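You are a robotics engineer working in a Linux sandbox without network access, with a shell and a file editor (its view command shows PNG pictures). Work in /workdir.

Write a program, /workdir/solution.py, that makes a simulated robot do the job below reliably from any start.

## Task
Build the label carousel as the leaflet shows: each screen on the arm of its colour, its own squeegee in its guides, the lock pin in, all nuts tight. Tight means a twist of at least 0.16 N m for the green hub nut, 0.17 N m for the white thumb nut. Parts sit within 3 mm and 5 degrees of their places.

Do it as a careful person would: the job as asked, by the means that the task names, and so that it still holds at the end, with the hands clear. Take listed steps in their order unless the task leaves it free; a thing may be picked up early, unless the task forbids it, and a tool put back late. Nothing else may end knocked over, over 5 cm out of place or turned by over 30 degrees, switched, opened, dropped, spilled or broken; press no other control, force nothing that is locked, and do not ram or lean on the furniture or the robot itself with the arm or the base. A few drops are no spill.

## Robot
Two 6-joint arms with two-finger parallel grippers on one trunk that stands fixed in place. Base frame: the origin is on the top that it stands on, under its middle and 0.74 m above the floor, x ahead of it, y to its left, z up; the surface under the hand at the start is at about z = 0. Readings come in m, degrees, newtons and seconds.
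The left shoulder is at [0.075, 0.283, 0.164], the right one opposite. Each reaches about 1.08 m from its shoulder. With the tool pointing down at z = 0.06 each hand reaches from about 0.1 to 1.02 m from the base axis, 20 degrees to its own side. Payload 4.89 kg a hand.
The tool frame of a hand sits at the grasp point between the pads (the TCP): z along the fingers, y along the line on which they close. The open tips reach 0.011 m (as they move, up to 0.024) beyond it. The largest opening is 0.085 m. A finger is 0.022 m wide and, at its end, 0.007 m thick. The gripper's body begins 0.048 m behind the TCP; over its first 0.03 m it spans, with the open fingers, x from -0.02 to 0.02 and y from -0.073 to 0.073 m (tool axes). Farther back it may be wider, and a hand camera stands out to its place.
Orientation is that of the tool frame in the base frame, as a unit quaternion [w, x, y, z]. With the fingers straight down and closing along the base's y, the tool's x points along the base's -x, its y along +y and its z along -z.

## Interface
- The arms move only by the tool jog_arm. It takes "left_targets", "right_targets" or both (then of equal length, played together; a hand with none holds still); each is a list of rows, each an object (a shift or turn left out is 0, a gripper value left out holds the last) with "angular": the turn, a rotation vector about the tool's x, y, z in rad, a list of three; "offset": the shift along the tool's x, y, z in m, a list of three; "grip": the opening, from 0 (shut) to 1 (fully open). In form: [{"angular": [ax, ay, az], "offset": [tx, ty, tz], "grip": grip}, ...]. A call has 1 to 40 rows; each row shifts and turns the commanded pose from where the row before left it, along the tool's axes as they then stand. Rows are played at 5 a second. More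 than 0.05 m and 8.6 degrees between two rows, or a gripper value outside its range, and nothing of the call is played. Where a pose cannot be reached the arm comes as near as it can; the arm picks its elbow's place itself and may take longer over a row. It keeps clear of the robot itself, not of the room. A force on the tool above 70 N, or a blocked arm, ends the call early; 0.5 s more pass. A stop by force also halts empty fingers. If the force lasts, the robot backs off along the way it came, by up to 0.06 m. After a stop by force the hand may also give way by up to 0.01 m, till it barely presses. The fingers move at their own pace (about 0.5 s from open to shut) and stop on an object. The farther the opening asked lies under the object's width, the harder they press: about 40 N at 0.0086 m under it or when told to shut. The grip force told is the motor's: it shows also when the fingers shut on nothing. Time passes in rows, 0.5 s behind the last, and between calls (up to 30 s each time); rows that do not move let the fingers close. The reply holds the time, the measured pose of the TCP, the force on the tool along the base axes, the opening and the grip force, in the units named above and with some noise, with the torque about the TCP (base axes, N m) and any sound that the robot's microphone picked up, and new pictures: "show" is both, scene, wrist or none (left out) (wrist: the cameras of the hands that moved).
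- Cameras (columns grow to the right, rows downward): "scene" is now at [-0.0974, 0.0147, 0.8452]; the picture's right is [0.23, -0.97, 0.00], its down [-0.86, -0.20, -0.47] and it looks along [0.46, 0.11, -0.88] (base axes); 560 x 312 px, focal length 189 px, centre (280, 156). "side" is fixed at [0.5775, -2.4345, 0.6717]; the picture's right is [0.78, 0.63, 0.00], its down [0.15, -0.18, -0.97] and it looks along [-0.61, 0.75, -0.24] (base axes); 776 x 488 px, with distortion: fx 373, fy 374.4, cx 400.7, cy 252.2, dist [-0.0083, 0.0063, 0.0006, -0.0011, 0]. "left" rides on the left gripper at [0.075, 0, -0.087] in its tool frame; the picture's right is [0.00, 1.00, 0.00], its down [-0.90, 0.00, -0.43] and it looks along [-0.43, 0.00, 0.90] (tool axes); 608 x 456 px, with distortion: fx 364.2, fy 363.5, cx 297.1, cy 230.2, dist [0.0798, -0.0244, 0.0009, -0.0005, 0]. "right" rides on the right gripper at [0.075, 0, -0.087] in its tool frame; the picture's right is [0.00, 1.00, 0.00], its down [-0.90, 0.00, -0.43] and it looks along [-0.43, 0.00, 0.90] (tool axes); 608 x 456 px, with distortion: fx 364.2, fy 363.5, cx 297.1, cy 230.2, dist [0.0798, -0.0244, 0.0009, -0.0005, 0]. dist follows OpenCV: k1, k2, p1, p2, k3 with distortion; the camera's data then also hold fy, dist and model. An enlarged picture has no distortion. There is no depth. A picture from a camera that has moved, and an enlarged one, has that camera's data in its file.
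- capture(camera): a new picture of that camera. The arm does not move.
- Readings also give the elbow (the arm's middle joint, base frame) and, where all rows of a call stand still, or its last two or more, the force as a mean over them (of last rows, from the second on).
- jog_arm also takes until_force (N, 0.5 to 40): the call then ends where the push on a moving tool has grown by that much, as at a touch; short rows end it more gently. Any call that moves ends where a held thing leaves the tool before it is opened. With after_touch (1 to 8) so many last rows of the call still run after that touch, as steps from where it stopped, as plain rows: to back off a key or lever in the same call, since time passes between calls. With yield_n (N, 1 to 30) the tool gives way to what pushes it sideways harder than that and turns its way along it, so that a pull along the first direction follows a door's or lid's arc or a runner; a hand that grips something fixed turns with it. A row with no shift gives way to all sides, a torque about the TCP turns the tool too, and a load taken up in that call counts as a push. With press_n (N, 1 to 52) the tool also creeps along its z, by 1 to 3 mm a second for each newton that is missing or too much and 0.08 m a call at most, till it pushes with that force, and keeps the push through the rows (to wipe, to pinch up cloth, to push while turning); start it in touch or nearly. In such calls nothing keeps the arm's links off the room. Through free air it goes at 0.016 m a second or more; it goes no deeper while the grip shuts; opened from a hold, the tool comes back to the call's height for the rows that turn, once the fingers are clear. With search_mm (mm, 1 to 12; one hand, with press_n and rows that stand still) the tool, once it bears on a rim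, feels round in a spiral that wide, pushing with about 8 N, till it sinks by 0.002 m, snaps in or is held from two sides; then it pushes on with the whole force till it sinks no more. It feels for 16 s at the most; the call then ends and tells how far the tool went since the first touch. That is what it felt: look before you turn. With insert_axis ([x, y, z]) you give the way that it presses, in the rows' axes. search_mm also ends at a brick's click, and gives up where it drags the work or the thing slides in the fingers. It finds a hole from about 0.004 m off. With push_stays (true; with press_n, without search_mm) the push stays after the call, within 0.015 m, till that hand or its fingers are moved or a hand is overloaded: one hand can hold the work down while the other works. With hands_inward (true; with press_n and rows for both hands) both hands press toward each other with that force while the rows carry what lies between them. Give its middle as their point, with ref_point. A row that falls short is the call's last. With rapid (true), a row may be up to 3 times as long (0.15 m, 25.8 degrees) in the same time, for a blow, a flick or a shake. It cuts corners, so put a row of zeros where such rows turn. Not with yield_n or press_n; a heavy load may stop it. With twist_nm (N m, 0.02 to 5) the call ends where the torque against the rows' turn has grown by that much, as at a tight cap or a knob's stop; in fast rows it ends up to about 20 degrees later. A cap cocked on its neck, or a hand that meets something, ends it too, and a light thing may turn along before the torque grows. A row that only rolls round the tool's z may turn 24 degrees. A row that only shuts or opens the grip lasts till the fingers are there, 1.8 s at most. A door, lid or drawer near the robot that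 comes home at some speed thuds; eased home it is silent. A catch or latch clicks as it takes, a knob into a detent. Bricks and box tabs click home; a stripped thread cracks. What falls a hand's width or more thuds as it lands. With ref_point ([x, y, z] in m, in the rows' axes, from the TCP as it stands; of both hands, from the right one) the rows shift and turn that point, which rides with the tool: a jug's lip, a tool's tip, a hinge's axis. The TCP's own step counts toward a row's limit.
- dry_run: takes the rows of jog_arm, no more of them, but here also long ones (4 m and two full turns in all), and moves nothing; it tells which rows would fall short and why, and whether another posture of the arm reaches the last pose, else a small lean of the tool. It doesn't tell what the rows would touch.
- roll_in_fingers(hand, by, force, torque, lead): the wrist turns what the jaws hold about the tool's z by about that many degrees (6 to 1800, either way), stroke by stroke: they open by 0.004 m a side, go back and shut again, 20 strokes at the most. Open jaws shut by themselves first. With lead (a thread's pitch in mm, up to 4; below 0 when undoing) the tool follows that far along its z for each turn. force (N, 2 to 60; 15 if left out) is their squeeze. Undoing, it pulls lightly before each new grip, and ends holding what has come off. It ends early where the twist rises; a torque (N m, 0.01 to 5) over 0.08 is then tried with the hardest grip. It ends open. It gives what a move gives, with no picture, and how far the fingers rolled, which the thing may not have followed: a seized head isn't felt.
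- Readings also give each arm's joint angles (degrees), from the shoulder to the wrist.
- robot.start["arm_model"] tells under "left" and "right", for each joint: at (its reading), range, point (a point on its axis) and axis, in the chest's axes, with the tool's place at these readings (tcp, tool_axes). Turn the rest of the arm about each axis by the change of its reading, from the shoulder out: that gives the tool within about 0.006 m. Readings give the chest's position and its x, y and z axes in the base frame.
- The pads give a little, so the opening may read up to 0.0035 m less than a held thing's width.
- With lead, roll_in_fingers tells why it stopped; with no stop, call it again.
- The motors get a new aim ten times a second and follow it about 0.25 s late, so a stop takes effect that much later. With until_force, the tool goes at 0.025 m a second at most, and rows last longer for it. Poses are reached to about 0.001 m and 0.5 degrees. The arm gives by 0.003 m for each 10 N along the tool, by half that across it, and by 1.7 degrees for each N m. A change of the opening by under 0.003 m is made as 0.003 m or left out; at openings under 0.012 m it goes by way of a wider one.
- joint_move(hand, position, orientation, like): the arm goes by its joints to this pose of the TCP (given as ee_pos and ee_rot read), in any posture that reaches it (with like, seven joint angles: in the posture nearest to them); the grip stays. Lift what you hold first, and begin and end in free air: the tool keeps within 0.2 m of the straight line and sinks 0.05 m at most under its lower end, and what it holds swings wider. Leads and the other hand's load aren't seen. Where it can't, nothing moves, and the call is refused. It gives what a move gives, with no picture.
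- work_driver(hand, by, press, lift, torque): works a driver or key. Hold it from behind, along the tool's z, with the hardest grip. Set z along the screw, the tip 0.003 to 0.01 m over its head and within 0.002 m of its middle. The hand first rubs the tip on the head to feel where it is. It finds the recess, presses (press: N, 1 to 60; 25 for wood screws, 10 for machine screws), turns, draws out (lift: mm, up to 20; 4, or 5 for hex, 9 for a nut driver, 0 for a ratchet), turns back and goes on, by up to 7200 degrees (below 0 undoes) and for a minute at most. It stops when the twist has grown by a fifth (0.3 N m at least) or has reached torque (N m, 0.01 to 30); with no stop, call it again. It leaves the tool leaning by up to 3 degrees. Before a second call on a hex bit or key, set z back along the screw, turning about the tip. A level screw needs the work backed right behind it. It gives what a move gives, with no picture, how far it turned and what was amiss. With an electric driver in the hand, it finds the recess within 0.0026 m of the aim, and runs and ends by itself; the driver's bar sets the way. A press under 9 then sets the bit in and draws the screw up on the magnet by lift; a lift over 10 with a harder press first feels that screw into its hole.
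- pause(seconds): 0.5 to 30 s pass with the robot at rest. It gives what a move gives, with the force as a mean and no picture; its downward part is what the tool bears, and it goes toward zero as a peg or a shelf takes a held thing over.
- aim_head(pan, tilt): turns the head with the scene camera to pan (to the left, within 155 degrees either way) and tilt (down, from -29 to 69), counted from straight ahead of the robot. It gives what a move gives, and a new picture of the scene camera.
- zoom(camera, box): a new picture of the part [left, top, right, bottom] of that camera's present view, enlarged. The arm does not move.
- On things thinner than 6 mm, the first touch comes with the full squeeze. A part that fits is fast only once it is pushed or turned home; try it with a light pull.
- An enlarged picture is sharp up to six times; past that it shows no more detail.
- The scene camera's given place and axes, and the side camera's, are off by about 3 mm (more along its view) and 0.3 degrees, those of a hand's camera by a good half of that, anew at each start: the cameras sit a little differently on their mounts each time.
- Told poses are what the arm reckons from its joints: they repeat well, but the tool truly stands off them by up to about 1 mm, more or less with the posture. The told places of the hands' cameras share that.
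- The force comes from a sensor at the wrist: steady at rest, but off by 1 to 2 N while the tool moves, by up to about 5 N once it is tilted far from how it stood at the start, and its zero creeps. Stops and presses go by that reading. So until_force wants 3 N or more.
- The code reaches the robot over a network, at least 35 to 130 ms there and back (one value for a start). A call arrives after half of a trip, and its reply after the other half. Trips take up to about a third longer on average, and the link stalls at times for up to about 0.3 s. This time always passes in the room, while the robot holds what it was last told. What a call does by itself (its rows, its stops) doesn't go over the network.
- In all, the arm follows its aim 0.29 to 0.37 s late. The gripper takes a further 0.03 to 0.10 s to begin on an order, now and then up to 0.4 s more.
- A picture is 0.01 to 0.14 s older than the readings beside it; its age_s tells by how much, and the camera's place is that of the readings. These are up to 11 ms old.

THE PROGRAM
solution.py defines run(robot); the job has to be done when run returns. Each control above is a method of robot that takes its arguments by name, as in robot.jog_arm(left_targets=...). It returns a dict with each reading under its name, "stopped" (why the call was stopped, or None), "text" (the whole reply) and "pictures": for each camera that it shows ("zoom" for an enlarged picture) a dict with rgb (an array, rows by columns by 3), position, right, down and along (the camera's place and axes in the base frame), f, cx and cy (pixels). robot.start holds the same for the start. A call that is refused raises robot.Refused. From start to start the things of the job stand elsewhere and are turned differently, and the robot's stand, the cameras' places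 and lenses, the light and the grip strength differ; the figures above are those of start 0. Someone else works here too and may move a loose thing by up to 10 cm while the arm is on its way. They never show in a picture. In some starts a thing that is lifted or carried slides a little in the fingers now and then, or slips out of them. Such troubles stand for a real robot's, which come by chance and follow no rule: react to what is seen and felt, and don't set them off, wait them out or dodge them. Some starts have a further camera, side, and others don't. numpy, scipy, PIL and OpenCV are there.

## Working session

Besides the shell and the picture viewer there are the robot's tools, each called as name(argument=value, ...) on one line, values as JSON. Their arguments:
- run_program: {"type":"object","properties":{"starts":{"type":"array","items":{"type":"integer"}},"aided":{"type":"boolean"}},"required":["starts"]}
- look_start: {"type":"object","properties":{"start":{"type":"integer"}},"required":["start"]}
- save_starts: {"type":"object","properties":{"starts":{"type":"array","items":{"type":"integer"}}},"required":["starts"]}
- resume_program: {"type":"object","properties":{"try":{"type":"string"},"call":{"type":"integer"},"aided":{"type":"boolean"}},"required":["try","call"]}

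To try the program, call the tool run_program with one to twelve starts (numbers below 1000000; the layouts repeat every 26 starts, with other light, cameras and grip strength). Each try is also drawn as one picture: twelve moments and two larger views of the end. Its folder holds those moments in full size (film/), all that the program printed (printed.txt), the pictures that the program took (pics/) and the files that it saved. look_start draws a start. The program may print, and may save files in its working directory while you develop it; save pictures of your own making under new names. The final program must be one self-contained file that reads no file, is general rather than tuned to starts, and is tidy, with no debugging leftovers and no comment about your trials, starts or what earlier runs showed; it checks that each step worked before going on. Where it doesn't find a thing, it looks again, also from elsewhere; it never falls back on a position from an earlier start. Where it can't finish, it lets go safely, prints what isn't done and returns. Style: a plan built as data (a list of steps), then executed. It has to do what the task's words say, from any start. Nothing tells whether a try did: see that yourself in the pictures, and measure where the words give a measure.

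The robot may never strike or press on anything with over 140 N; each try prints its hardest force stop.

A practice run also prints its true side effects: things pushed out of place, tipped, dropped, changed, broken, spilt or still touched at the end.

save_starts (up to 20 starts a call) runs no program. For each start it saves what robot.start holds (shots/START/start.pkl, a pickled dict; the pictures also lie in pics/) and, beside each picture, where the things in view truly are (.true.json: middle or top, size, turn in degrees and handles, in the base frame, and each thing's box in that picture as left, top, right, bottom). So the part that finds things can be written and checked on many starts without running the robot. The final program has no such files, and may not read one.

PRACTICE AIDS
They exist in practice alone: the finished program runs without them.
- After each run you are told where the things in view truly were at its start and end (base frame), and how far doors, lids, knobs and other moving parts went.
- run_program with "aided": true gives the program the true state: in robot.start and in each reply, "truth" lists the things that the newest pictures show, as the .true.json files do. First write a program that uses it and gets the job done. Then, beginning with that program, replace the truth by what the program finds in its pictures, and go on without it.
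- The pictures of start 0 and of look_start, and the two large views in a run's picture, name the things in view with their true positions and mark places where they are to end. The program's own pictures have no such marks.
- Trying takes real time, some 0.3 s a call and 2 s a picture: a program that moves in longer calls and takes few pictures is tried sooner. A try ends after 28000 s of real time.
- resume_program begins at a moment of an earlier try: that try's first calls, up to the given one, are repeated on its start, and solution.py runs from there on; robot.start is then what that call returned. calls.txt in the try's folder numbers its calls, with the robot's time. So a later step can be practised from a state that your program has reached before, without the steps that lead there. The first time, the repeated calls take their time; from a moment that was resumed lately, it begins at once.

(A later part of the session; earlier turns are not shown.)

```bash
cd /workdir && cat src/20_arm.py
```

```text
# ---------------------------------------------------------------- the arms' geometry

UPPER_ARM, FOREARM, SHOULDER_SIDE, WRIST_SIDE, WRIST_OUT, TOOL = 0.425, 0.392, 0.138, 0.134, 0.1, 0.242
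FULL_OPENING = 0.085
LINK_RADII = np.array([0.06, 0.052, 0.058, 0.042, 0.042, 0.042, 0.04])
LINK_BALLS = [(link, t) for link, count in enumerate((5, 15, 5, 15, 6, 6, 7)) for t in np.linspace(0, 1, count)]
ROBOT_FRAME = [
    *(Shape([disc(60, side * 420, 77, 0, 40), disc(60, side * 420, 68, 0, 232)]) for side in (-1, 1)),  # the feet
    Shape([disc(0, 0, 52, 0, 90), box(-120, 76, -29, 29, 78, 108)]),  # the trunk
    Shape([disc(-13 * k, 0, 28, 108 + 55 * k, 165 + 55 * k) for k in range(12)]  # the slanting mast with the head
          + [box(-190, -50, -70, 70, 770, 920)])]
POINTING_DOWN = turn("y", np.pi)
CAMERA = shift(0.075, 0, -0.087) @ turn("y", -25.5 * DEG) @ turn("z", np.pi / 2)  # in the tool's frame


def tip_reach(opening):
    """How far the finger tips reach beyond the TCP; they swing forward as they shut."""
    return np.sqrt(0.0575 ** 2 - (opening / 2 - 0.0055) ** 2) - 0.0333


def finger_shape(opening):
    """The fingers as they block the hand camera's view, in the tool's frame."""
    w, tip = opening / 2 / MM, tip_reach(opening) / MM
    return Shape([box(-x, x, side * (w + y0), side * (w + y1), tip - z0, tip - z1) for side in (-1, 1)
                  for x, y0, y1, z0, z1 in ((12.2, -1.2, 8.5, 39, -1.2), (9, 7, 15, 45, 5), (16, -1, 35, 60, 38))])


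def hand_balls(opening):
    """Rows of centre, radius and wanted clearance that cover the hand, in the tool's frame."""
    opening = min(opening, FULL_OPENING)
    w, tip = opening / 2 / MM, tip_reach(opening) / MM
    half = [(x, w + 3.5, tip - z, 3.7, 0.6) for x in (-7.5, -2.5, 2.5, 7.5) for z in (4, 9, 15, 21, 27, 33)]
    half += [(x, w + y, tip, 0, 0.6) for x in (-11, 0, 11) for y in (0, 7)]
    half += [(x, w + 10, tip - z, 3.8, 1) for x in (-4, 4) for z in range(10, 41, 6)]
    half += [(x, w + y, tip - 49, 9, 3) for x in (-6, 6) for y in (7, 16, 25)]
    half += [(x, w + 25 + t * (36 - w), tip - 49 - t * (tip + 30), 13, 4) for x in (-7, 7) for t in (0.3, 0.65, 1)]
    half += [(0, 20, -68, 22, 4), (0, 30, -88, 22, 4), (-43, 8, -91, 17, 4), (-43, 8, -110, 17, 4)]
    rows = half + [(x, -y, z, r, c) for x, y, z, r, c in half]
    rows += [(0, 0, -118, 42, 4), (0, 0, -145, 40, 4), (52, 0, -115, 10, 4), (82, 0, -99, 24, 4)]
    return np.array(rows) * MM


def load_balls(shape, pose):
    """The same for a thing that is held at the given pose in the tool's frame."""
    points = [rim(s, s.centre[2] + sign * s.half[2], 15 * MM)[0][::2 if s.round else 1]
              for s in shape.bodies if s.half.max() > 5 * MM for sign in (-1, 1)]
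    points = apply(pose, np.vstack(points))
    points = points[::len(points) // 120 + 1]
    return np.c_[points, np.tile([0, -0.5 * MM], (len(points), 1))]


def segment_distances(points, ends):
    """Distances (poses, segments, points) from points (poses, points, 3) to segments (poses, segments, 2, 3)."""
    start, way = ends[:, :, 0], ends[:, :, 1] - ends[:, :, 0]
    columns, length = points.transpose(0, 2, 1), norm(way)[..., None]
    along = (way @ columns - (way * start).sum(-1)[..., None]) / length
    squared = norm(points)[:, None] ** 2 - 2 * start @ columns + norm(start)[..., None] ** 2
    return np.sqrt(np.abs(squared - along ** 2 + (along - np.clip(along, 0, length)) ** 2))


class Chain:
    """Kinematics of one arm, elbow up and wrist outward.  The right arm mirrors the left."""

    def __init__(self, model, chest):
        foot = np.add(model["point"][0], chest)
        self.mirror = np.array([1.0, np.sign(foot[1]), 1.0])
        self.foot = foot * self.mirror
        self.low, self.high = np.delete(model["range"], 2, axis=0).T * DEG + [[4 * DEG], [-4 * DEG]]
        self.low[[2, 4]] = 14 * DEG, 20 * DEG  # keep away from the stretched elbow and wrist
        self.high[4] = 160 * DEG
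        self.refused = []  # postures that the robot has said it cannot take

    @staticmethod
    def _plane(heading):
        c, s, zero = np.cos(heading), np.sin(heading), np.zeros_like(heading)
        return np.stack([c, s, zero], -1), np.stack([-s, c, zero], -1)

    def forward(self, joints):
        """The links' end points (n, 7, 2, 3) and the tool's poses (n, 4, 4)."""
        q = np.atleast_2d(joints).T[..., None]
        out, side = self._plane(-q[0, :, 0])
        upper, fore, pitch = (np.sin(a) * out + np.cos(a) * UP for a in (q[1], q[1] + q[2], q[1] + q[2] - q[3]))
        ahead = np.cross(side, pitch)
        shoulder = self.foot - SHOULDER_SIDE * side
        elbow = shoulder + UPPER_ARM * upper
        bend = elbow + 0.131 * side
        wrist = bend + FOREARM * fore
        knuckle = wrist - 0.127 * side
        centre = knuckle + WRIST_OUT * ahead
        z = -np.sin(q[4]) * pitch - np.cos(q[4]) * side
        x = -np.cos(q[5]) * ahead + np.sin(q[5]) * np.cross(z, ahead)
        links = np.stack([self.foot - 0.04 * side, shoulder - 0.02 * side, shoulder, elbow,
                          elbow - 0.015 * side, bend - 0.01 * side, bend, wrist, wrist + 0.02 * side, knuckle,
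                          knuckle - 0.015 * ahead, centre, centre - 0.02 * z, centre + 0.09 * z], 1)
        tools = np.tile(np.eye(4), (len(z), 1, 1))
        x, z = x * self.mirror, z * self.mirror
        tools[:, :3] = np.stack([x, np.cross(z, x), z, centre * self.mirror + TOOL * z], -1)
        return (links * self.mirror).reshape(-1, 7, 2, 3), tools

    def solve(self, tools):
        """Joint angles (n, 6) for tool poses; not a number where there are none."""
        tools = np.reshape(tools, (-1, 4, 4))
        x, z = tools[:, :3, 0] * self.mirror, tools[:, :3, 2] * self.mirror
        centre = tools[:, :3, 3] * self.mirror - TOOL * z - self.foot
        with np.errstate(invalid="ignore"):
            heading = np.arctan2(centre[:, 1], centre[:, 0]) + np.arcsin(WRIST_SIDE / norm(centre[:, :2]))
            out, side = self._plane(heading)
            pitch = np.arctan2(-(z * out).sum(1), -z[:, 2])
            ahead = np.cos(pitch)[:, None] * out - np.sin(pitch)[:, None] * UP
            wrist = centre - WRIST_OUT * ahead
            r, h = (wrist * out).sum(1), wrist[:, 2]
            elbow = np.arccos((r * r + h * h - UPPER_ARM ** 2 - FOREARM ** 2) / (2 * UPPER_ARM * FOREARM))
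            lift = np.arctan2(r, h) - np.arctan2(FOREARM * np.sin(elbow), UPPER_ARM + FOREARM * np.cos(elbow))
            swing = np.arccos(-(z * side).sum(1))
        roll = np.arctan2((np.cross(ahead, x) * z).sum(1), -(ahead * x).sum(1))
        return np.c_[-wrap(heading), lift, elbow, lift + elbow - pitch, swing, roll]

    def margin(self, joints):
        """By what angle postures lie within the joints' ranges, with the wrist well ahead of the foot."""
        q = np.atleast_2d(joints)
        ahead = (UPPER_ARM * np.sin(q[:, 1]) + FOREARM * np.sin(q[:, 1] + q[:, 2])
                 + WRIST_OUT * np.cos(q[:, 1] + q[:, 2] - q[:, 3]))
        refused = [np.abs((q - posture) * [1, 1, 1, 0.6, 0.6, 0.2]).max(1) - 5 * DEG for posture in self.refused]
        return np.column_stack([q - self.low, self.high - q, (ahead - 0.06) / UPPER_ARM, *refused]).min(1)


# ---------------------------------------------------------------- clearance and paths

PLENTY = 0.04  # clearance beyond which nothing is measured
LINK_CLEARANCE = 8 * MM


class Space:
    """Where one arm can go, with a given hand, among (shape, pose) obstacles and the other arm."""

    def __init__(self, chain, hand, obstacles, other_arm):
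        self.chain, self.hand, self.other_arm = chain, hand, other_arm
        self.obstacles = [(shape, inverse(pose), apply(pose, shape.corners)) for shape, pose in obstacles]
        self.link, self.along = (np.array(column) for column in zip(*LINK_BALLS))
        self.radii = np.r_[LINK_RADII[self.link] + LINK_CLEARANCE, hand[:, 3] + hand[:, 4]]

    def clearance(self, joints, berth=0.0):
        """Clearance to spare in each posture; the hand keeps a further berth from everything."""
        joints = np.atleast_2d(joints)
        spare = np.nan_to_num(self.chain.margin(joints) * UPPER_ARM, nan=-1.0)
        allowed = np.flatnonzero(spare > -PLENTY)
        for first in range(0, len(allowed), 100):
            batch = allowed[first:first + 100]
            spare[batch] = np.minimum(spare[batch], self._clearance(joints[batch], berth))
        return spare

    def _clearance(self, joints, berth):
        links, tools = self.chain.forward(joints)
        t = self.along[:, None]
        points = np.concatenate([links[:, self.link, 0] * (1 - t) + links[:, self.link, 1] * t,
                                 self.hand[:, :3] @ tools[:, :3, :3].transpose(0, 2, 1) + tools[:, None, :3, 3]], 1)
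        link = np.r_[self.link, np.full(len(self.hand), 7)]
        radii = self.radii + berth * (link == 7)
        spare = np.full(points.shape[:2], PLENTY)
        centres = np.ascontiguousarray(np.moveaxis(points, 2, 0))
        low, high = centres - radii - PLENTY, centres + radii + PLENTY
        for shape, back, corners in self.obstacles:
            near = (link > 1) | (shape not in (*ROBOT_FRAME, CLUTTER))
            for axis in range(3):
                near = near & (low[axis] < corners[:, axis].max()) & (high[axis] > corners[:, axis].min())
            if near.any():
                gaps = shape.distance(apply(back, points[near])) - np.broadcast_to(radii, near.shape)[near]
                spare[near] = np.minimum(spare[near], gaps)
        ends, thickness = self.other_arm
        for first, others, sizes in ((0, ends[None], thickness + 35 * MM), (5, links[:, :2], LINK_RADII[:2] + 17 * MM),
                                     (7, links[:, 3:4], LINK_RADII[3:4])):
            chosen = link >= first
            gaps = (segment_distances(points[:, chosen], others) - sizes[:, None]).min(1) - self.radii[chosen]
            spare[:, chosen] = np.minimum(spare[:, chosen], gaps - 6 * MM * (link[chosen] == 7))
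        return spare.min(1)

    def clear_lines(self, starts, ends, count, least=0.0):
        """Which straight moves of the tool keep more than the least clearance at so many points."""
        starts, ends = np.broadcast_arrays(np.reshape(starts, (-1, 4, 4)), np.reshape(ends, (-1, 4, 4)))
        first = self.chain.solve(starts)
        clear = self.clearance(first) > least
        for t in np.linspace(1, 0, count, endpoint=False):
            if clear.any():
                joints = self.chain.solve(starts[clear] * (1 - t) + ends[clear] * t)
                clear[clear] = (np.abs(joints - first[clear]).max(1) < 70 * DEG) & (self.clearance(joints) > least)
        return clear

    def passable(self, a, b, berth):
        """Whether the joints can go straight from a to b."""
        count = int(np.abs((b - a) * [1, 1, 1, 0.6, 0.6, 0.3]).max() / (1.5 * DEG)) + 2
        between = np.linspace(a, b, count)
        return all((self.clearance(part, berth) > 0).all() for part in (between[2::5], between))

    def path(self, start, goal, berth=10 * MM):
        """Postures that lead from start to goal by straight moves of the joints, or None."""
        if self.passable(start, goal, berth):
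            return [start, goal]
        random = np.random.default_rng(0)
        trees = [[(start, None)], [(goal, None)]]
        low = np.maximum(np.minimum(start, goal) - 50 * DEG, self.chain.low)
        high = np.minimum(np.maximum(start, goal) + 50 * DEG, self.chain.high)
        for attempt in range(400):
            here, there = trees[attempt % 2], trees[1 - attempt % 2]
            aim = random.uniform(low, high)
            if not self._grow(here, aim, berth, 1):
                continue
            if self._grow(there, here[-1][0], berth, 20) and np.allclose(there[-1][0], here[-1][0]):
                return self._shorten(self._branch(trees[0])[::-1] + self._branch(trees[1])[1:], berth)
        return None

    def _grow(self, tree, aim, berth, strides):
        """Extend a search tree from its nearest node toward aim; tell whether it grew."""
        node, size = int(np.argmin([norm(q - aim) for q, _ in tree])), len(tree)
        for _ in range(strides):
            q = tree[node][0]
            further = q + (aim - q) * min(1.0, 30 * DEG / max(norm(aim - q), 1e-9))
            if not self.passable(q, further, berth):
                break
            tree.append((further, node))
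            node = len(tree) - 1
            if np.allclose(further, aim):
                break
        return len(tree) > size

    @staticmethod
    def _branch(tree):
        postures, node = [], len(tree) - 1
        while node is not None:
            posture, node = tree[node]
            postures.append(posture)
        return postures

    def _shorten(self, postures, berth):
        kept, i = [postures[0]], 0
        while i < len(postures) - 1:
            i = next(j for j in range(len(postures) - 1, i, -1)
                     if j == i + 1 or self.passable(postures[i], postures[j], berth))
            kept.append(postures[i])
        return kept
```

```bash
cd /workdir && cat src/30_vision.py src/35_find.py src/40_hands.py
```

```text
# ---------------------------------------------------------------- measuring by edges

class View:
    """A picture without distortion and the pose of the camera that took it."""

    def __init__(self, picture, mount=np.eye(4)):
        self.rgb, self.f = picture["rgb"], picture["f"]
        self.centre = np.array([picture["cx"], picture["cy"]], float)
        self.size = np.array(self.rgb.shape[1::-1])
        self.told = shift(*picture["position"])
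        axes = np.c_[picture["right"], picture["down"], picture["along"]]
        self.told[:3, :3] = Rotation.from_matrix(axes).as_matrix()
        self.pose = self.told @ mount
        self.tone = cv2.GaussianBlur(np.sqrt(self.rgb.astype(np.float32) / 255 + 0.02), (0, 0), 0.8)
        self.blockers = []

    @property
    def eye(self):
        return self.pose[:3, 3]

    def project(self, points):
        """Pixels and depths of points."""
        local = apply(inverse(self.pose), points)
        depth = np.maximum(local[..., 2], 1e-3)
        return local[..., :2] / depth[..., None] * self.f + self.centre, depth

    def sample(self, image, pixels):
        pixels = pixels.astype(np.float32)
        return cv2.remap(image, pixels[..., 0], pixels[..., 1], cv2.INTER_LINEAR,
                         borderMode=cv2.BORDER_REPLICATE)

    def sees(self, points, others=(), border=4):
        """Which points are in the picture and hidden by none of the (shape, pose) others."""
        pixels, _ = self.project(points)
        seen = ((pixels > border) & (pixels < self.size - 1 - border)).all(-1)
        for shape, pose in (*self.blockers, *others):
            if seen.any():
                back = inverse(pose)
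                seen[seen] = ~shape.hides(apply(back, self.eye), apply(back, points[seen]))
        return seen


Matches = namedtuple("Matches", "points normals gaps weights trust numbers pixel")


def match_edges(view, shape, pose, reach, others=()):
    """Look across each visible edge of the shape, up to reach, for the edge in the picture.

    Each match says how far (gaps) a model point is from the found edge, along a normal.
    """
    rows = shape.edges(apply(inverse(pose), view.eye))
    points, tangents = apply(pose, rows[:, :3]), rows[:, 3:6] @ pose[:3, :3].T
    rays = unit(points - view.eye)
    normals = np.cross(rays, tangents)
    keep = (norm(normals) > 0.25) & view.sees(points, others)
    if keep.sum() < 8:
        return None
    rows, points, normals, rays = rows[keep], points[keep], unit(normals[keep]), rays[keep]
    pixel = float(np.median(view.project(points)[1])) / view.f
    step = max(0.5 * pixel, reach / 25)
    count = int(np.ceil(max(reach, 2 * pixel) / step))
    across = np.arange(-count - 2, count + 3) * step
    along = np.cross(normals, rays) * max(pixel, 0.25 * MM)
    profile = sum(view.sample(view.tone, view.project(
        (points + k * along)[:, None] + across[:, None] * normals[:, None])[0]) for k in (-1, 0, 1)) / 3
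    slope = norm(profile[:, 2:] - profile[:, :-2]) * pixel / (2 * step)
    left, middle, right = slope[:, :-2], slope[:, 1:-1], slope[:, 2:]
    places = across[2:-2]
    merit = np.where((middle >= left) & (middle > right), np.sqrt(middle), 0)
    best = (merit * np.exp(-(places / (count * step)) ** 2)).argmax(1)
    left, middle, right, merit = (a[np.arange(len(best)), best] for a in (left, middle, right, merit))
    bend = np.minimum(left - 2 * middle + right, -1e-9)
    gaps = places[best] + step * np.clip(0.5 * (left - right) / bend, -0.5, 0.5)
    weights = np.clip((merit ** 2 - 0.004) / 0.016, 0, 1)
    return Matches(points, normals, gaps, weights, rows[:, 6], rows[:, 7].astype(int), pixel)


def inliers(matches, width):
    """Robust weights: one for a match that fits, zero beyond the width."""
    width = max(width, 1.5 * matches.pixel)
    return matches.weights * np.clip(1 - (matches.gaps / width) ** 2, 0, 1) ** 2


def leverage(matches, frame):
    """How the gaps close under a small twist of the given frame."""
    arms = np.cross(matches.points - frame[:3, 3], matches.normals)
    return np.c_[matches.normals @ frame[:3, :3], arms @ frame[:3, :3]]


Fit = namedtuple("Fit", "pose score count")
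STANDING = np.array([10 * MM, 10 * MM, 0.3 * MM, 0.15 * DEG, 0.15 * DEG, 15 * DEG])  # how far a pose may be off


def narrowing(reach):
    """Search widths for the rounds of a fit."""
    return np.geomspace(reach, 0.5 * MM, 8)


def add_evidence(normal, matches, jacobian, reach):
    """Add a picture's matches to the normal equations, kept as one wide matrix."""
    weights = inliers(matches, 1.5 * reach) * matches.trust / max(0.7 * MM, 2 * matches.pixel) ** 2
    normal += (jacobian * weights[:, None]).T @ np.c_[jacobian, matches.gaps]


def agreement(views, shape, pose, others=()):
    """The share of the shape's visible edges that the pictures confirm, and how many those are."""
    found = [m for m in (match_edges(view, shape, pose, MM, others) for view in views) if m]
    confirmed = sum(inliers(m, max(0.8 * MM, 2 * m.pixel)) @ m.trust for m in found)
    return Fit(pose, confirmed / sum(m.trust.sum() for m in found) if found else 0.0, confirmed)


def fit(views, shape, pose, reach, spread=STANDING, frame=None, others=()):
    """Move a shape until its edges meet those in the pictures; it may twist by about spread in the frame."""
    frame = shift(*apply(pose, shape.middle)) if frame is None else frame
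    within, moved = inverse(frame) @ pose, np.zeros(6)
    for width in narrowing(reach):
        normal = np.c_[np.diag(spread ** -2), -moved * spread ** -2]
        for view in views:
            matches = match_edges(view, shape, frame @ twist(moved) @ within, width, others)
            if matches:
                add_evidence(normal, matches, leverage(matches, frame @ twist(moved)), width)
        moved += np.linalg.solve(normal[:, :6], normal[:, 6])
    return agreement(views, shape, frame @ twist(moved) @ within, others)


def best_fit(views, shape, pose, spread=STANDING, frame=None, others=()):
    """Fit a shape from its supposed pose and, while the match is poor, from poses round that."""
    frame = shift(*apply(pose, shape.middle)) if frame is None else frame
    best = fit(views, shape, pose, 2.5 * MM, spread, frame, others)
    steps = np.r_[[4 * MM] * 3, [min(3.5 * MM / shape.radius, 12 * DEG)] * 3]
    for times, axis in itertools.product((1, -1, 2, -2, 3, -3), range(6)):
        if best.score > 0.8:
            break
        if abs(times) * steps[axis] < 2.5 * spread[axis]:
            start = frame @ twist(np.eye(6)[axis] * times * steps) @ inverse(frame) @ pose
            found = fit(views, shape, start, 2.5 * MM, spread, frame, others)
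            if found.score > best.score + 0.02 and found.count > best.count:
                best = found
    return best


def calibrate(views, shape, pose, guess):
    """From views of one standing thing, find how the camera truly sits on its mount."""
    spread, moved = np.r_[[2 * MM] * 3, [0.25 * DEG] * 3, STANDING], np.r_[guess, np.zeros(10)]
    for width in np.repeat(narrowing(3 * MM), 2):
        normal = np.c_[np.diag(spread ** -2), -moved * spread ** -2]
        frame = pose @ twist(moved[6:])
        for view in views:
            view.pose = view.told @ twist(moved[:6])
            matches = match_edges(view, shape, frame, width)
            if matches:
                add_evidence(normal, matches, np.c_[-leverage(matches, view.pose), leverage(matches, frame)], width)
        moved += np.linalg.solve(normal[:, :12], normal[:, 12])
    return twist(moved[:6]), agreement(views, shape, pose @ twist(moved[6:]))


# ---------------------------------------------------------------- finding things

# For each colour: log(red / green), log(blue / green) and log(brightness), then how far each may be off.
PALETTE = {"white": (0.02, -0.1, 5.2, 0.15, 0.18, 0.5), "metal": (0.02, -0.16, 4.6, 0.15, 0.2, 0.6),
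           "slate": (-0.03, -0.04, 4.3, 0.15, 0.22, 0.6), "black": (0.03, -0.1, 3.65, 0.17, 0.22, 0.5),
           "yellow": (0.19, -1.3, 4.55, 0.16, 0.7, 0.5), "red": (0.95, -0.2, 4.1, 0.4, 0.25, 0.5),
           "blue": (-0.37, 0.42, 4.25, 0.25, 0.27, 0.5), "green": (-0.55, -0.5, 4.1, 0.3, 0.3, 0.5),
           "orange": (0.53, -0.8, 4.3, 0.2, 0.5, 0.5), "wood": (0.2, -0.42, 4.7, 0.15, 0.22, 0.5),
           "brass": (0.22, -0.95, 4.3, 0.2, 0.65, 1.0), "dark": (0.2, -0.5, 3.2, 0.6, 0.9, 1.1)}


def tints(samples):
    """The colour of picture samples (..., samples, 3) in the terms of the palette."""
    red, green, blue = np.moveaxis(np.log(np.median(samples, -2) + 8.0), -1, 0)
    return np.stack([red - green, blue - green, (red + green + blue) / 3], -1)


def colour_error(view, shape, pose, others=()):
    """How unlike the shape's colours the picture is, whatever the light; up to 1 is a match."""
    seen = {}
    for colour, points in shape.paint.items():
        points = apply(pose, points)
        points = points[view.sees(points, others)]
        if len(points) > 3:
            seen[colour] = tints(view.sample(view.rgb, view.project(points[None])[0])[0])
    if shape.solids[0].colour not in seen:
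        return np.inf
    expected = np.array([PALETTE[colour] for colour in seen])
    errors = np.array(list(seen.values())) - expected[:, :3]
    errors[:, 2] -= np.average(errors[:, 2], weights=expected[:, 5] ** -2)
    return float(np.abs(errors / expected[:, 3:]).max())


def hue_errors(view, shape, poses):
    """How unlike the shape's first colour the picture is, for each of many poses."""
    colour = shape.solids[0].colour
    points, expected = shape.paint[colour], np.array(PALETTE[colour])
    points = points[::len(points) // 15 + 1] @ poses[:, :3, :3].transpose(0, 2, 1) + poses[:, None, :3, 3]
    return np.abs((tints(view.sample(view.rgb, view.project(points)[0])) - expected[:3]) / expected[3:])[:, :2].max(1)


def edge_field(view, corner, size, cell, level):
    """The picture laid on a level plane, as edge directions (doubled angles) of about unit strength."""
    plane = np.array([[cell, 0, corner[0]], [0, cell, corner[1]], [0, 0, level], [0, 0, 1]])
    lens = np.array([[view.f, 0, view.centre[0]], [0, view.f, view.centre[1]], [0, 0, 1]])
    warp = lens @ (inverse(view.pose) @ plane)[:3]
    pixel = (view.eye[2] - level) / view.f
    tone = cv2.GaussianBlur(view.tone, (0, 0), max(0.3, 0.5 * cell / pixel))
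    laid = cv2.warpPerspective(tone, warp, size, flags=cv2.INTER_LINEAR | cv2.WARP_INVERSE_MAP,
                               borderValue=(np.nan,) * 3)
    slope = np.nan_to_num(cv2.Sobel(laid, -1, 1, 0, scale=1 / 8) + 1j * cv2.Sobel(laid, -1, 0, 1, scale=1 / 8))
    return ((slope ** 2).sum(-1) / ((np.abs(slope) ** 2).sum(-1) + 0.02 ** 2)).astype(np.complex64)


def candidates(view, shape, rest, low, high, count):
    """The poses between low and high in which the resting shape's outline and colour show best."""
    rows = shape.edges(apply(inverse(rest.pose), 50 * UP))
    points, tangents = apply(rest.pose, rows[:, :3]), rows[:, 3:6] @ rest.pose[:3, :3].T
    keep = np.abs(points[:, 2] - rest.level) < 7.5 * MM
    middle = complex(*apply(rest.pose, shape.middle)[:2])
    places = points[keep, :2] @ [1, 1j] - middle
    normals = -(tangents[keep, :2] @ [1, 1j]) ** 2 * np.sqrt(rows[keep, 6])
    extent = np.abs(places).max()
    cell = np.clip(extent / 16, 0.9 * MM, 2.6 * MM)
    corner = low - extent
    size = [fft.next_fast_len(int(length / cell) + 2) for length in high - low + 2 * extent]
    spectrum = fft.fft2(edge_field(view, corner, size, cell, rest.level))
    turns = int(2 * np.pi * extent / (1.7 * cell) / rest.symmetry) if rest.symmetry else 1
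    peaks = []
    for yaw in np.arange(turns) * 2 * np.pi / turns / max(rest.symmetry, 1):
        turned = places * np.exp(1j * yaw) / cell
        template = np.zeros(size[::-1], np.complex64)
        np.add.at(template, (np.rint(turned.imag).astype(int), np.rint(turned.real).astype(int)),
                  normals * np.exp(2j * yaw) / np.abs(normals).sum())
        scores = np.ascontiguousarray(fft.ifft2(spectrum * fft.fft2(template).conj()).real)
        ys, xs = np.nonzero((scores > 0.2) & (scores == cv2.dilate(scores, np.ones((7, 7)))))
        peaks += [(scores[y, x], complex(*corner) + complex(x, y) * cell, yaw) for y, x in zip(ys, xs)]
    peaks = sorted((peak for peak in peaks if low[0] <= peak[1].real <= high[0] and low[1] <= peak[1].imag <= high[1]),
                   key=lambda peak: -peak[0])[:3000]
    if not peaks:
        return []
    centred = shift(-middle.real, -middle.imag) @ rest.pose
    poses = np.array([flat(place.real, place.imag, yaw) @ centred for _, place, yaw in peaks])
    best = []
    for i in np.argsort(0.15 * np.maximum(hue_errors(view, shape, poses), 0.8) - [peak[0] for peak in peaks]):
        if len(best) < count and all(abs(peaks[i][1] - peaks[k][1]) > 0.5 * extent
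                                     or abs(wrap(peaks[i][2] - peaks[k][2])) > 40 * DEG for k in best):
            best.append(i)
    return poses[best]


# ---------------------------------------------------------------- driving an arm

STRIDE, SWING = 0.04, 7.5 * DEG  # the most that the tool moves and turns in a row


def line(start, goal, stride=STRIDE):
    """Poses, a row apart, on the straight way from start to goal."""
    way, rotation = goal[:3, 3] - start[:3, 3], untwist(inverse(start) @ goal)[3:]
    count = int(max(norm(way) / stride, norm(rotation) / (SWING * min(1.0, stride / (10 * MM))))) + 1
    return [shift(*t * way) @ start @ twist(np.r_[0, 0, 0, t * rotation]) for t in np.arange(1, count + 1) / count]


class Arm:
    """One arm with its hand and its camera."""

    def __init__(self, robot, side):
        self.robot, self.side = robot, side
        self.chain = Chain(robot.start["arm_model"][side], robot.start["chest position"])
        self.blank = View(robot.start["pictures"][side])
        self.mount = None  # the camera's true pose in its told one, once that is measured
        self.load, self.load_pose = None, None  # the part in the hand, and its pose in the tool's frame
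        self.grasp, self.offers = None, 0  # how the load was taken; how often it may still be brought to its seat
        self._read(robot.start)

    def _read(self, reply):
        w, x, y, z = reply[f"{self.side}_ee_rot"]
        self.pose = shift(*reply[f"{self.side}_ee_pos"])
        self.pose[:3, :3] = Rotation.from_quat([x, y, z, w]).as_matrix()
        self.joints = np.delete(reply[f"{self.side}_joint angles"], 2) * DEG
        self.opening = min(reply[f"{self.side}_opening"], FULL_OPENING)
        self.force, self.moment = (np.array(reply[f"{self.side}_{name}"]) for name in ("ft_force", "moment"))
        return reply

    def jog(self, rows, **options):
        """Play rows; tell why they were stopped, if they were."""
        for first in range(0, len(rows), 40):
            reply = self._read(self.robot.jog_arm(**{f"{self.side}_targets": rows[first:first + 40]}, **options))
            if reply["stopped"]:
                return reply["stopped"]
        return None

    def rows(self, poses):
        steps = [untwist(inverse(a) @ b).tolist() for a, b in zip([self.pose, *poses], poses)]
        return [{"offset": step[:3], "angular": step[3:]} for step in steps]

    def follow(self, poses, **options):
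        """Move through poses and come to rest."""
        return self.jog(self.rows(poses) + [{}, {}], **options)

    def accepts(self, poses):
        """Ask the robot whether it can follow poses, and remember where it cannot."""
        poses = poses[::-(len(poses) // 40 + 1)][::-1]
        try:
            text = self.robot.dry_run(**{f"{self.side}_targets": self.rows(poses)})["text"]
        except self.robot.Refused:  # too long a way to be asked about
            return True
        short = re.search(r"fall short: row (\d+(, \d+)*)", text)
        if short:
            self.chain.refused += [*self.chain.solve([poses[int(row) - 1] for row in short[1].split(", ")[:6]])]
        return not short

    def reach(self, poses):
        """Follow poses through free air, and make sure of having arrived."""
        stopped = self.follow(poses)
        if not stopped and 3 * MM < norm(self.pose[:3, 3] - poses[-1][:3, 3]) < 20 * MM:  # it had been bearing a load
            stopped = self.follow(line(self.pose, poses[-1]))
        miss = untwist(inverse(self.pose) @ poses[-1])
        if stopped or norm(miss[:3]) > 6 * MM or norm(miss[3:]) > 3 * DEG:
            raise Trouble(f"the {self.side} arm did not get where it was sent ({stopped or 'out of reach'})")

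    def glide(self, goal, stride=STRIDE):
        self.reach(line(self.pose, goal, stride))

    def settle(self, goal, stride=15 * MM):
        """Glide to a pose and make up for what is left over."""
        self.glide(goal, stride)
        if norm(self.pose[:3, 3] - goal[:3, 3]) > 0.45 * MM:
            self.glide(goal)

    def feel(self, goal, stride, force):
        """Go toward a pose until something pushes back; tell whether it did."""
        if not self.accepts(line(self.pose, goal, 3 * stride)):
            self.offers = 0
            raise Trouble(f"the {self.side} arm would meet the robot")
        return self.follow(line(self.pose, goal, stride), until_force=force) is not None

    def press(self, force, rows, **options):
        """Push straight down for so many rows."""
        self.jog([{}] * rows, press_n=force, insert_axis=(-UP @ self.pose[:3, :3]).tolist(), **options)

    def grip(self, opening):
        self.jog([{"grip": float(np.clip(opening / FULL_OPENING, 0, 1))}])

    def rest(self, seconds=0.5):
        self._read(self.robot.pause(seconds=seconds))

    def spin(self, angle, pitch=0.0, **options):
        """Turn the hand about its axis, along a thread of the given pitch."""
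        count = int(abs(angle) / (23 * DEG)) + 1
        row = {"angular": [0, 0, angle / count], "offset": [0, 0, pitch * angle / count / (2 * np.pi)]}
        return self.jog([row] * count + [{}], **options)

    def roll(self, angle, **options):
        return self._read(self.robot.roll_in_fingers(hand=self.side, by=angle, **options))

    def sweep(self, postures):
        """Tool poses, a row apart, along straight moves of the joints; they pause at each corner."""
        poses = []
        for a, b in zip(postures, postures[1:]):
            tools = self.chain.forward(np.linspace(a, b, 400))[1]
            shifts, turns = (norm(np.diff(part, axis=0).reshape(399, -1)) for part in (tools[:, :3, 3], tools[:, :3, :3]))
            progress = np.cumsum(np.maximum(shifts / STRIDE, turns / np.sqrt(2) / SWING))
            marks = np.linspace(0, progress[-1], int(progress[-1]) + 2)[1:-1]
            poses += [*tools[np.searchsorted(progress, marks)], tools[-1], tools[-1]]
        return poses

    def foresee(self, pose):
        """A view without a picture, as the camera would have it with the tool at this pose."""
        view = copy(self.blank)
        view.pose, view.blockers = pose @ CAMERA, [(finger_shape(self.opening), pose)]
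        if self.load:
            view.blockers.append((self.load.shape, pose @ self.load_pose))
        return view

    def look(self, points=None):
        """A picture from the hand's camera: all of it, or enlarged round the given points."""
        size = self.blank.size
        low, high = np.zeros(2), size
        if points is not None:
            pixels = self.foresee(self.pose).project(points)[0]
            low, high = np.clip(pixels.min(0) - 12, 0, size), np.clip(pixels.max(0) + 12, 0, size)
            span = size * max(((high - low) / size).max(), 1 / 5)
            low = np.clip((low + high - span) / 2, 0, size - span)
            high = low + span
        reply = self.robot.zoom(camera=self.side, box=[int(edge) for edge in (*low, *high)])
        view = View(reply["pictures"]["zoom"], np.eye(4) if self.mount is None else self.mount)
        view.blockers = [(finger_shape(self.opening), self.pose)]
        return view
```

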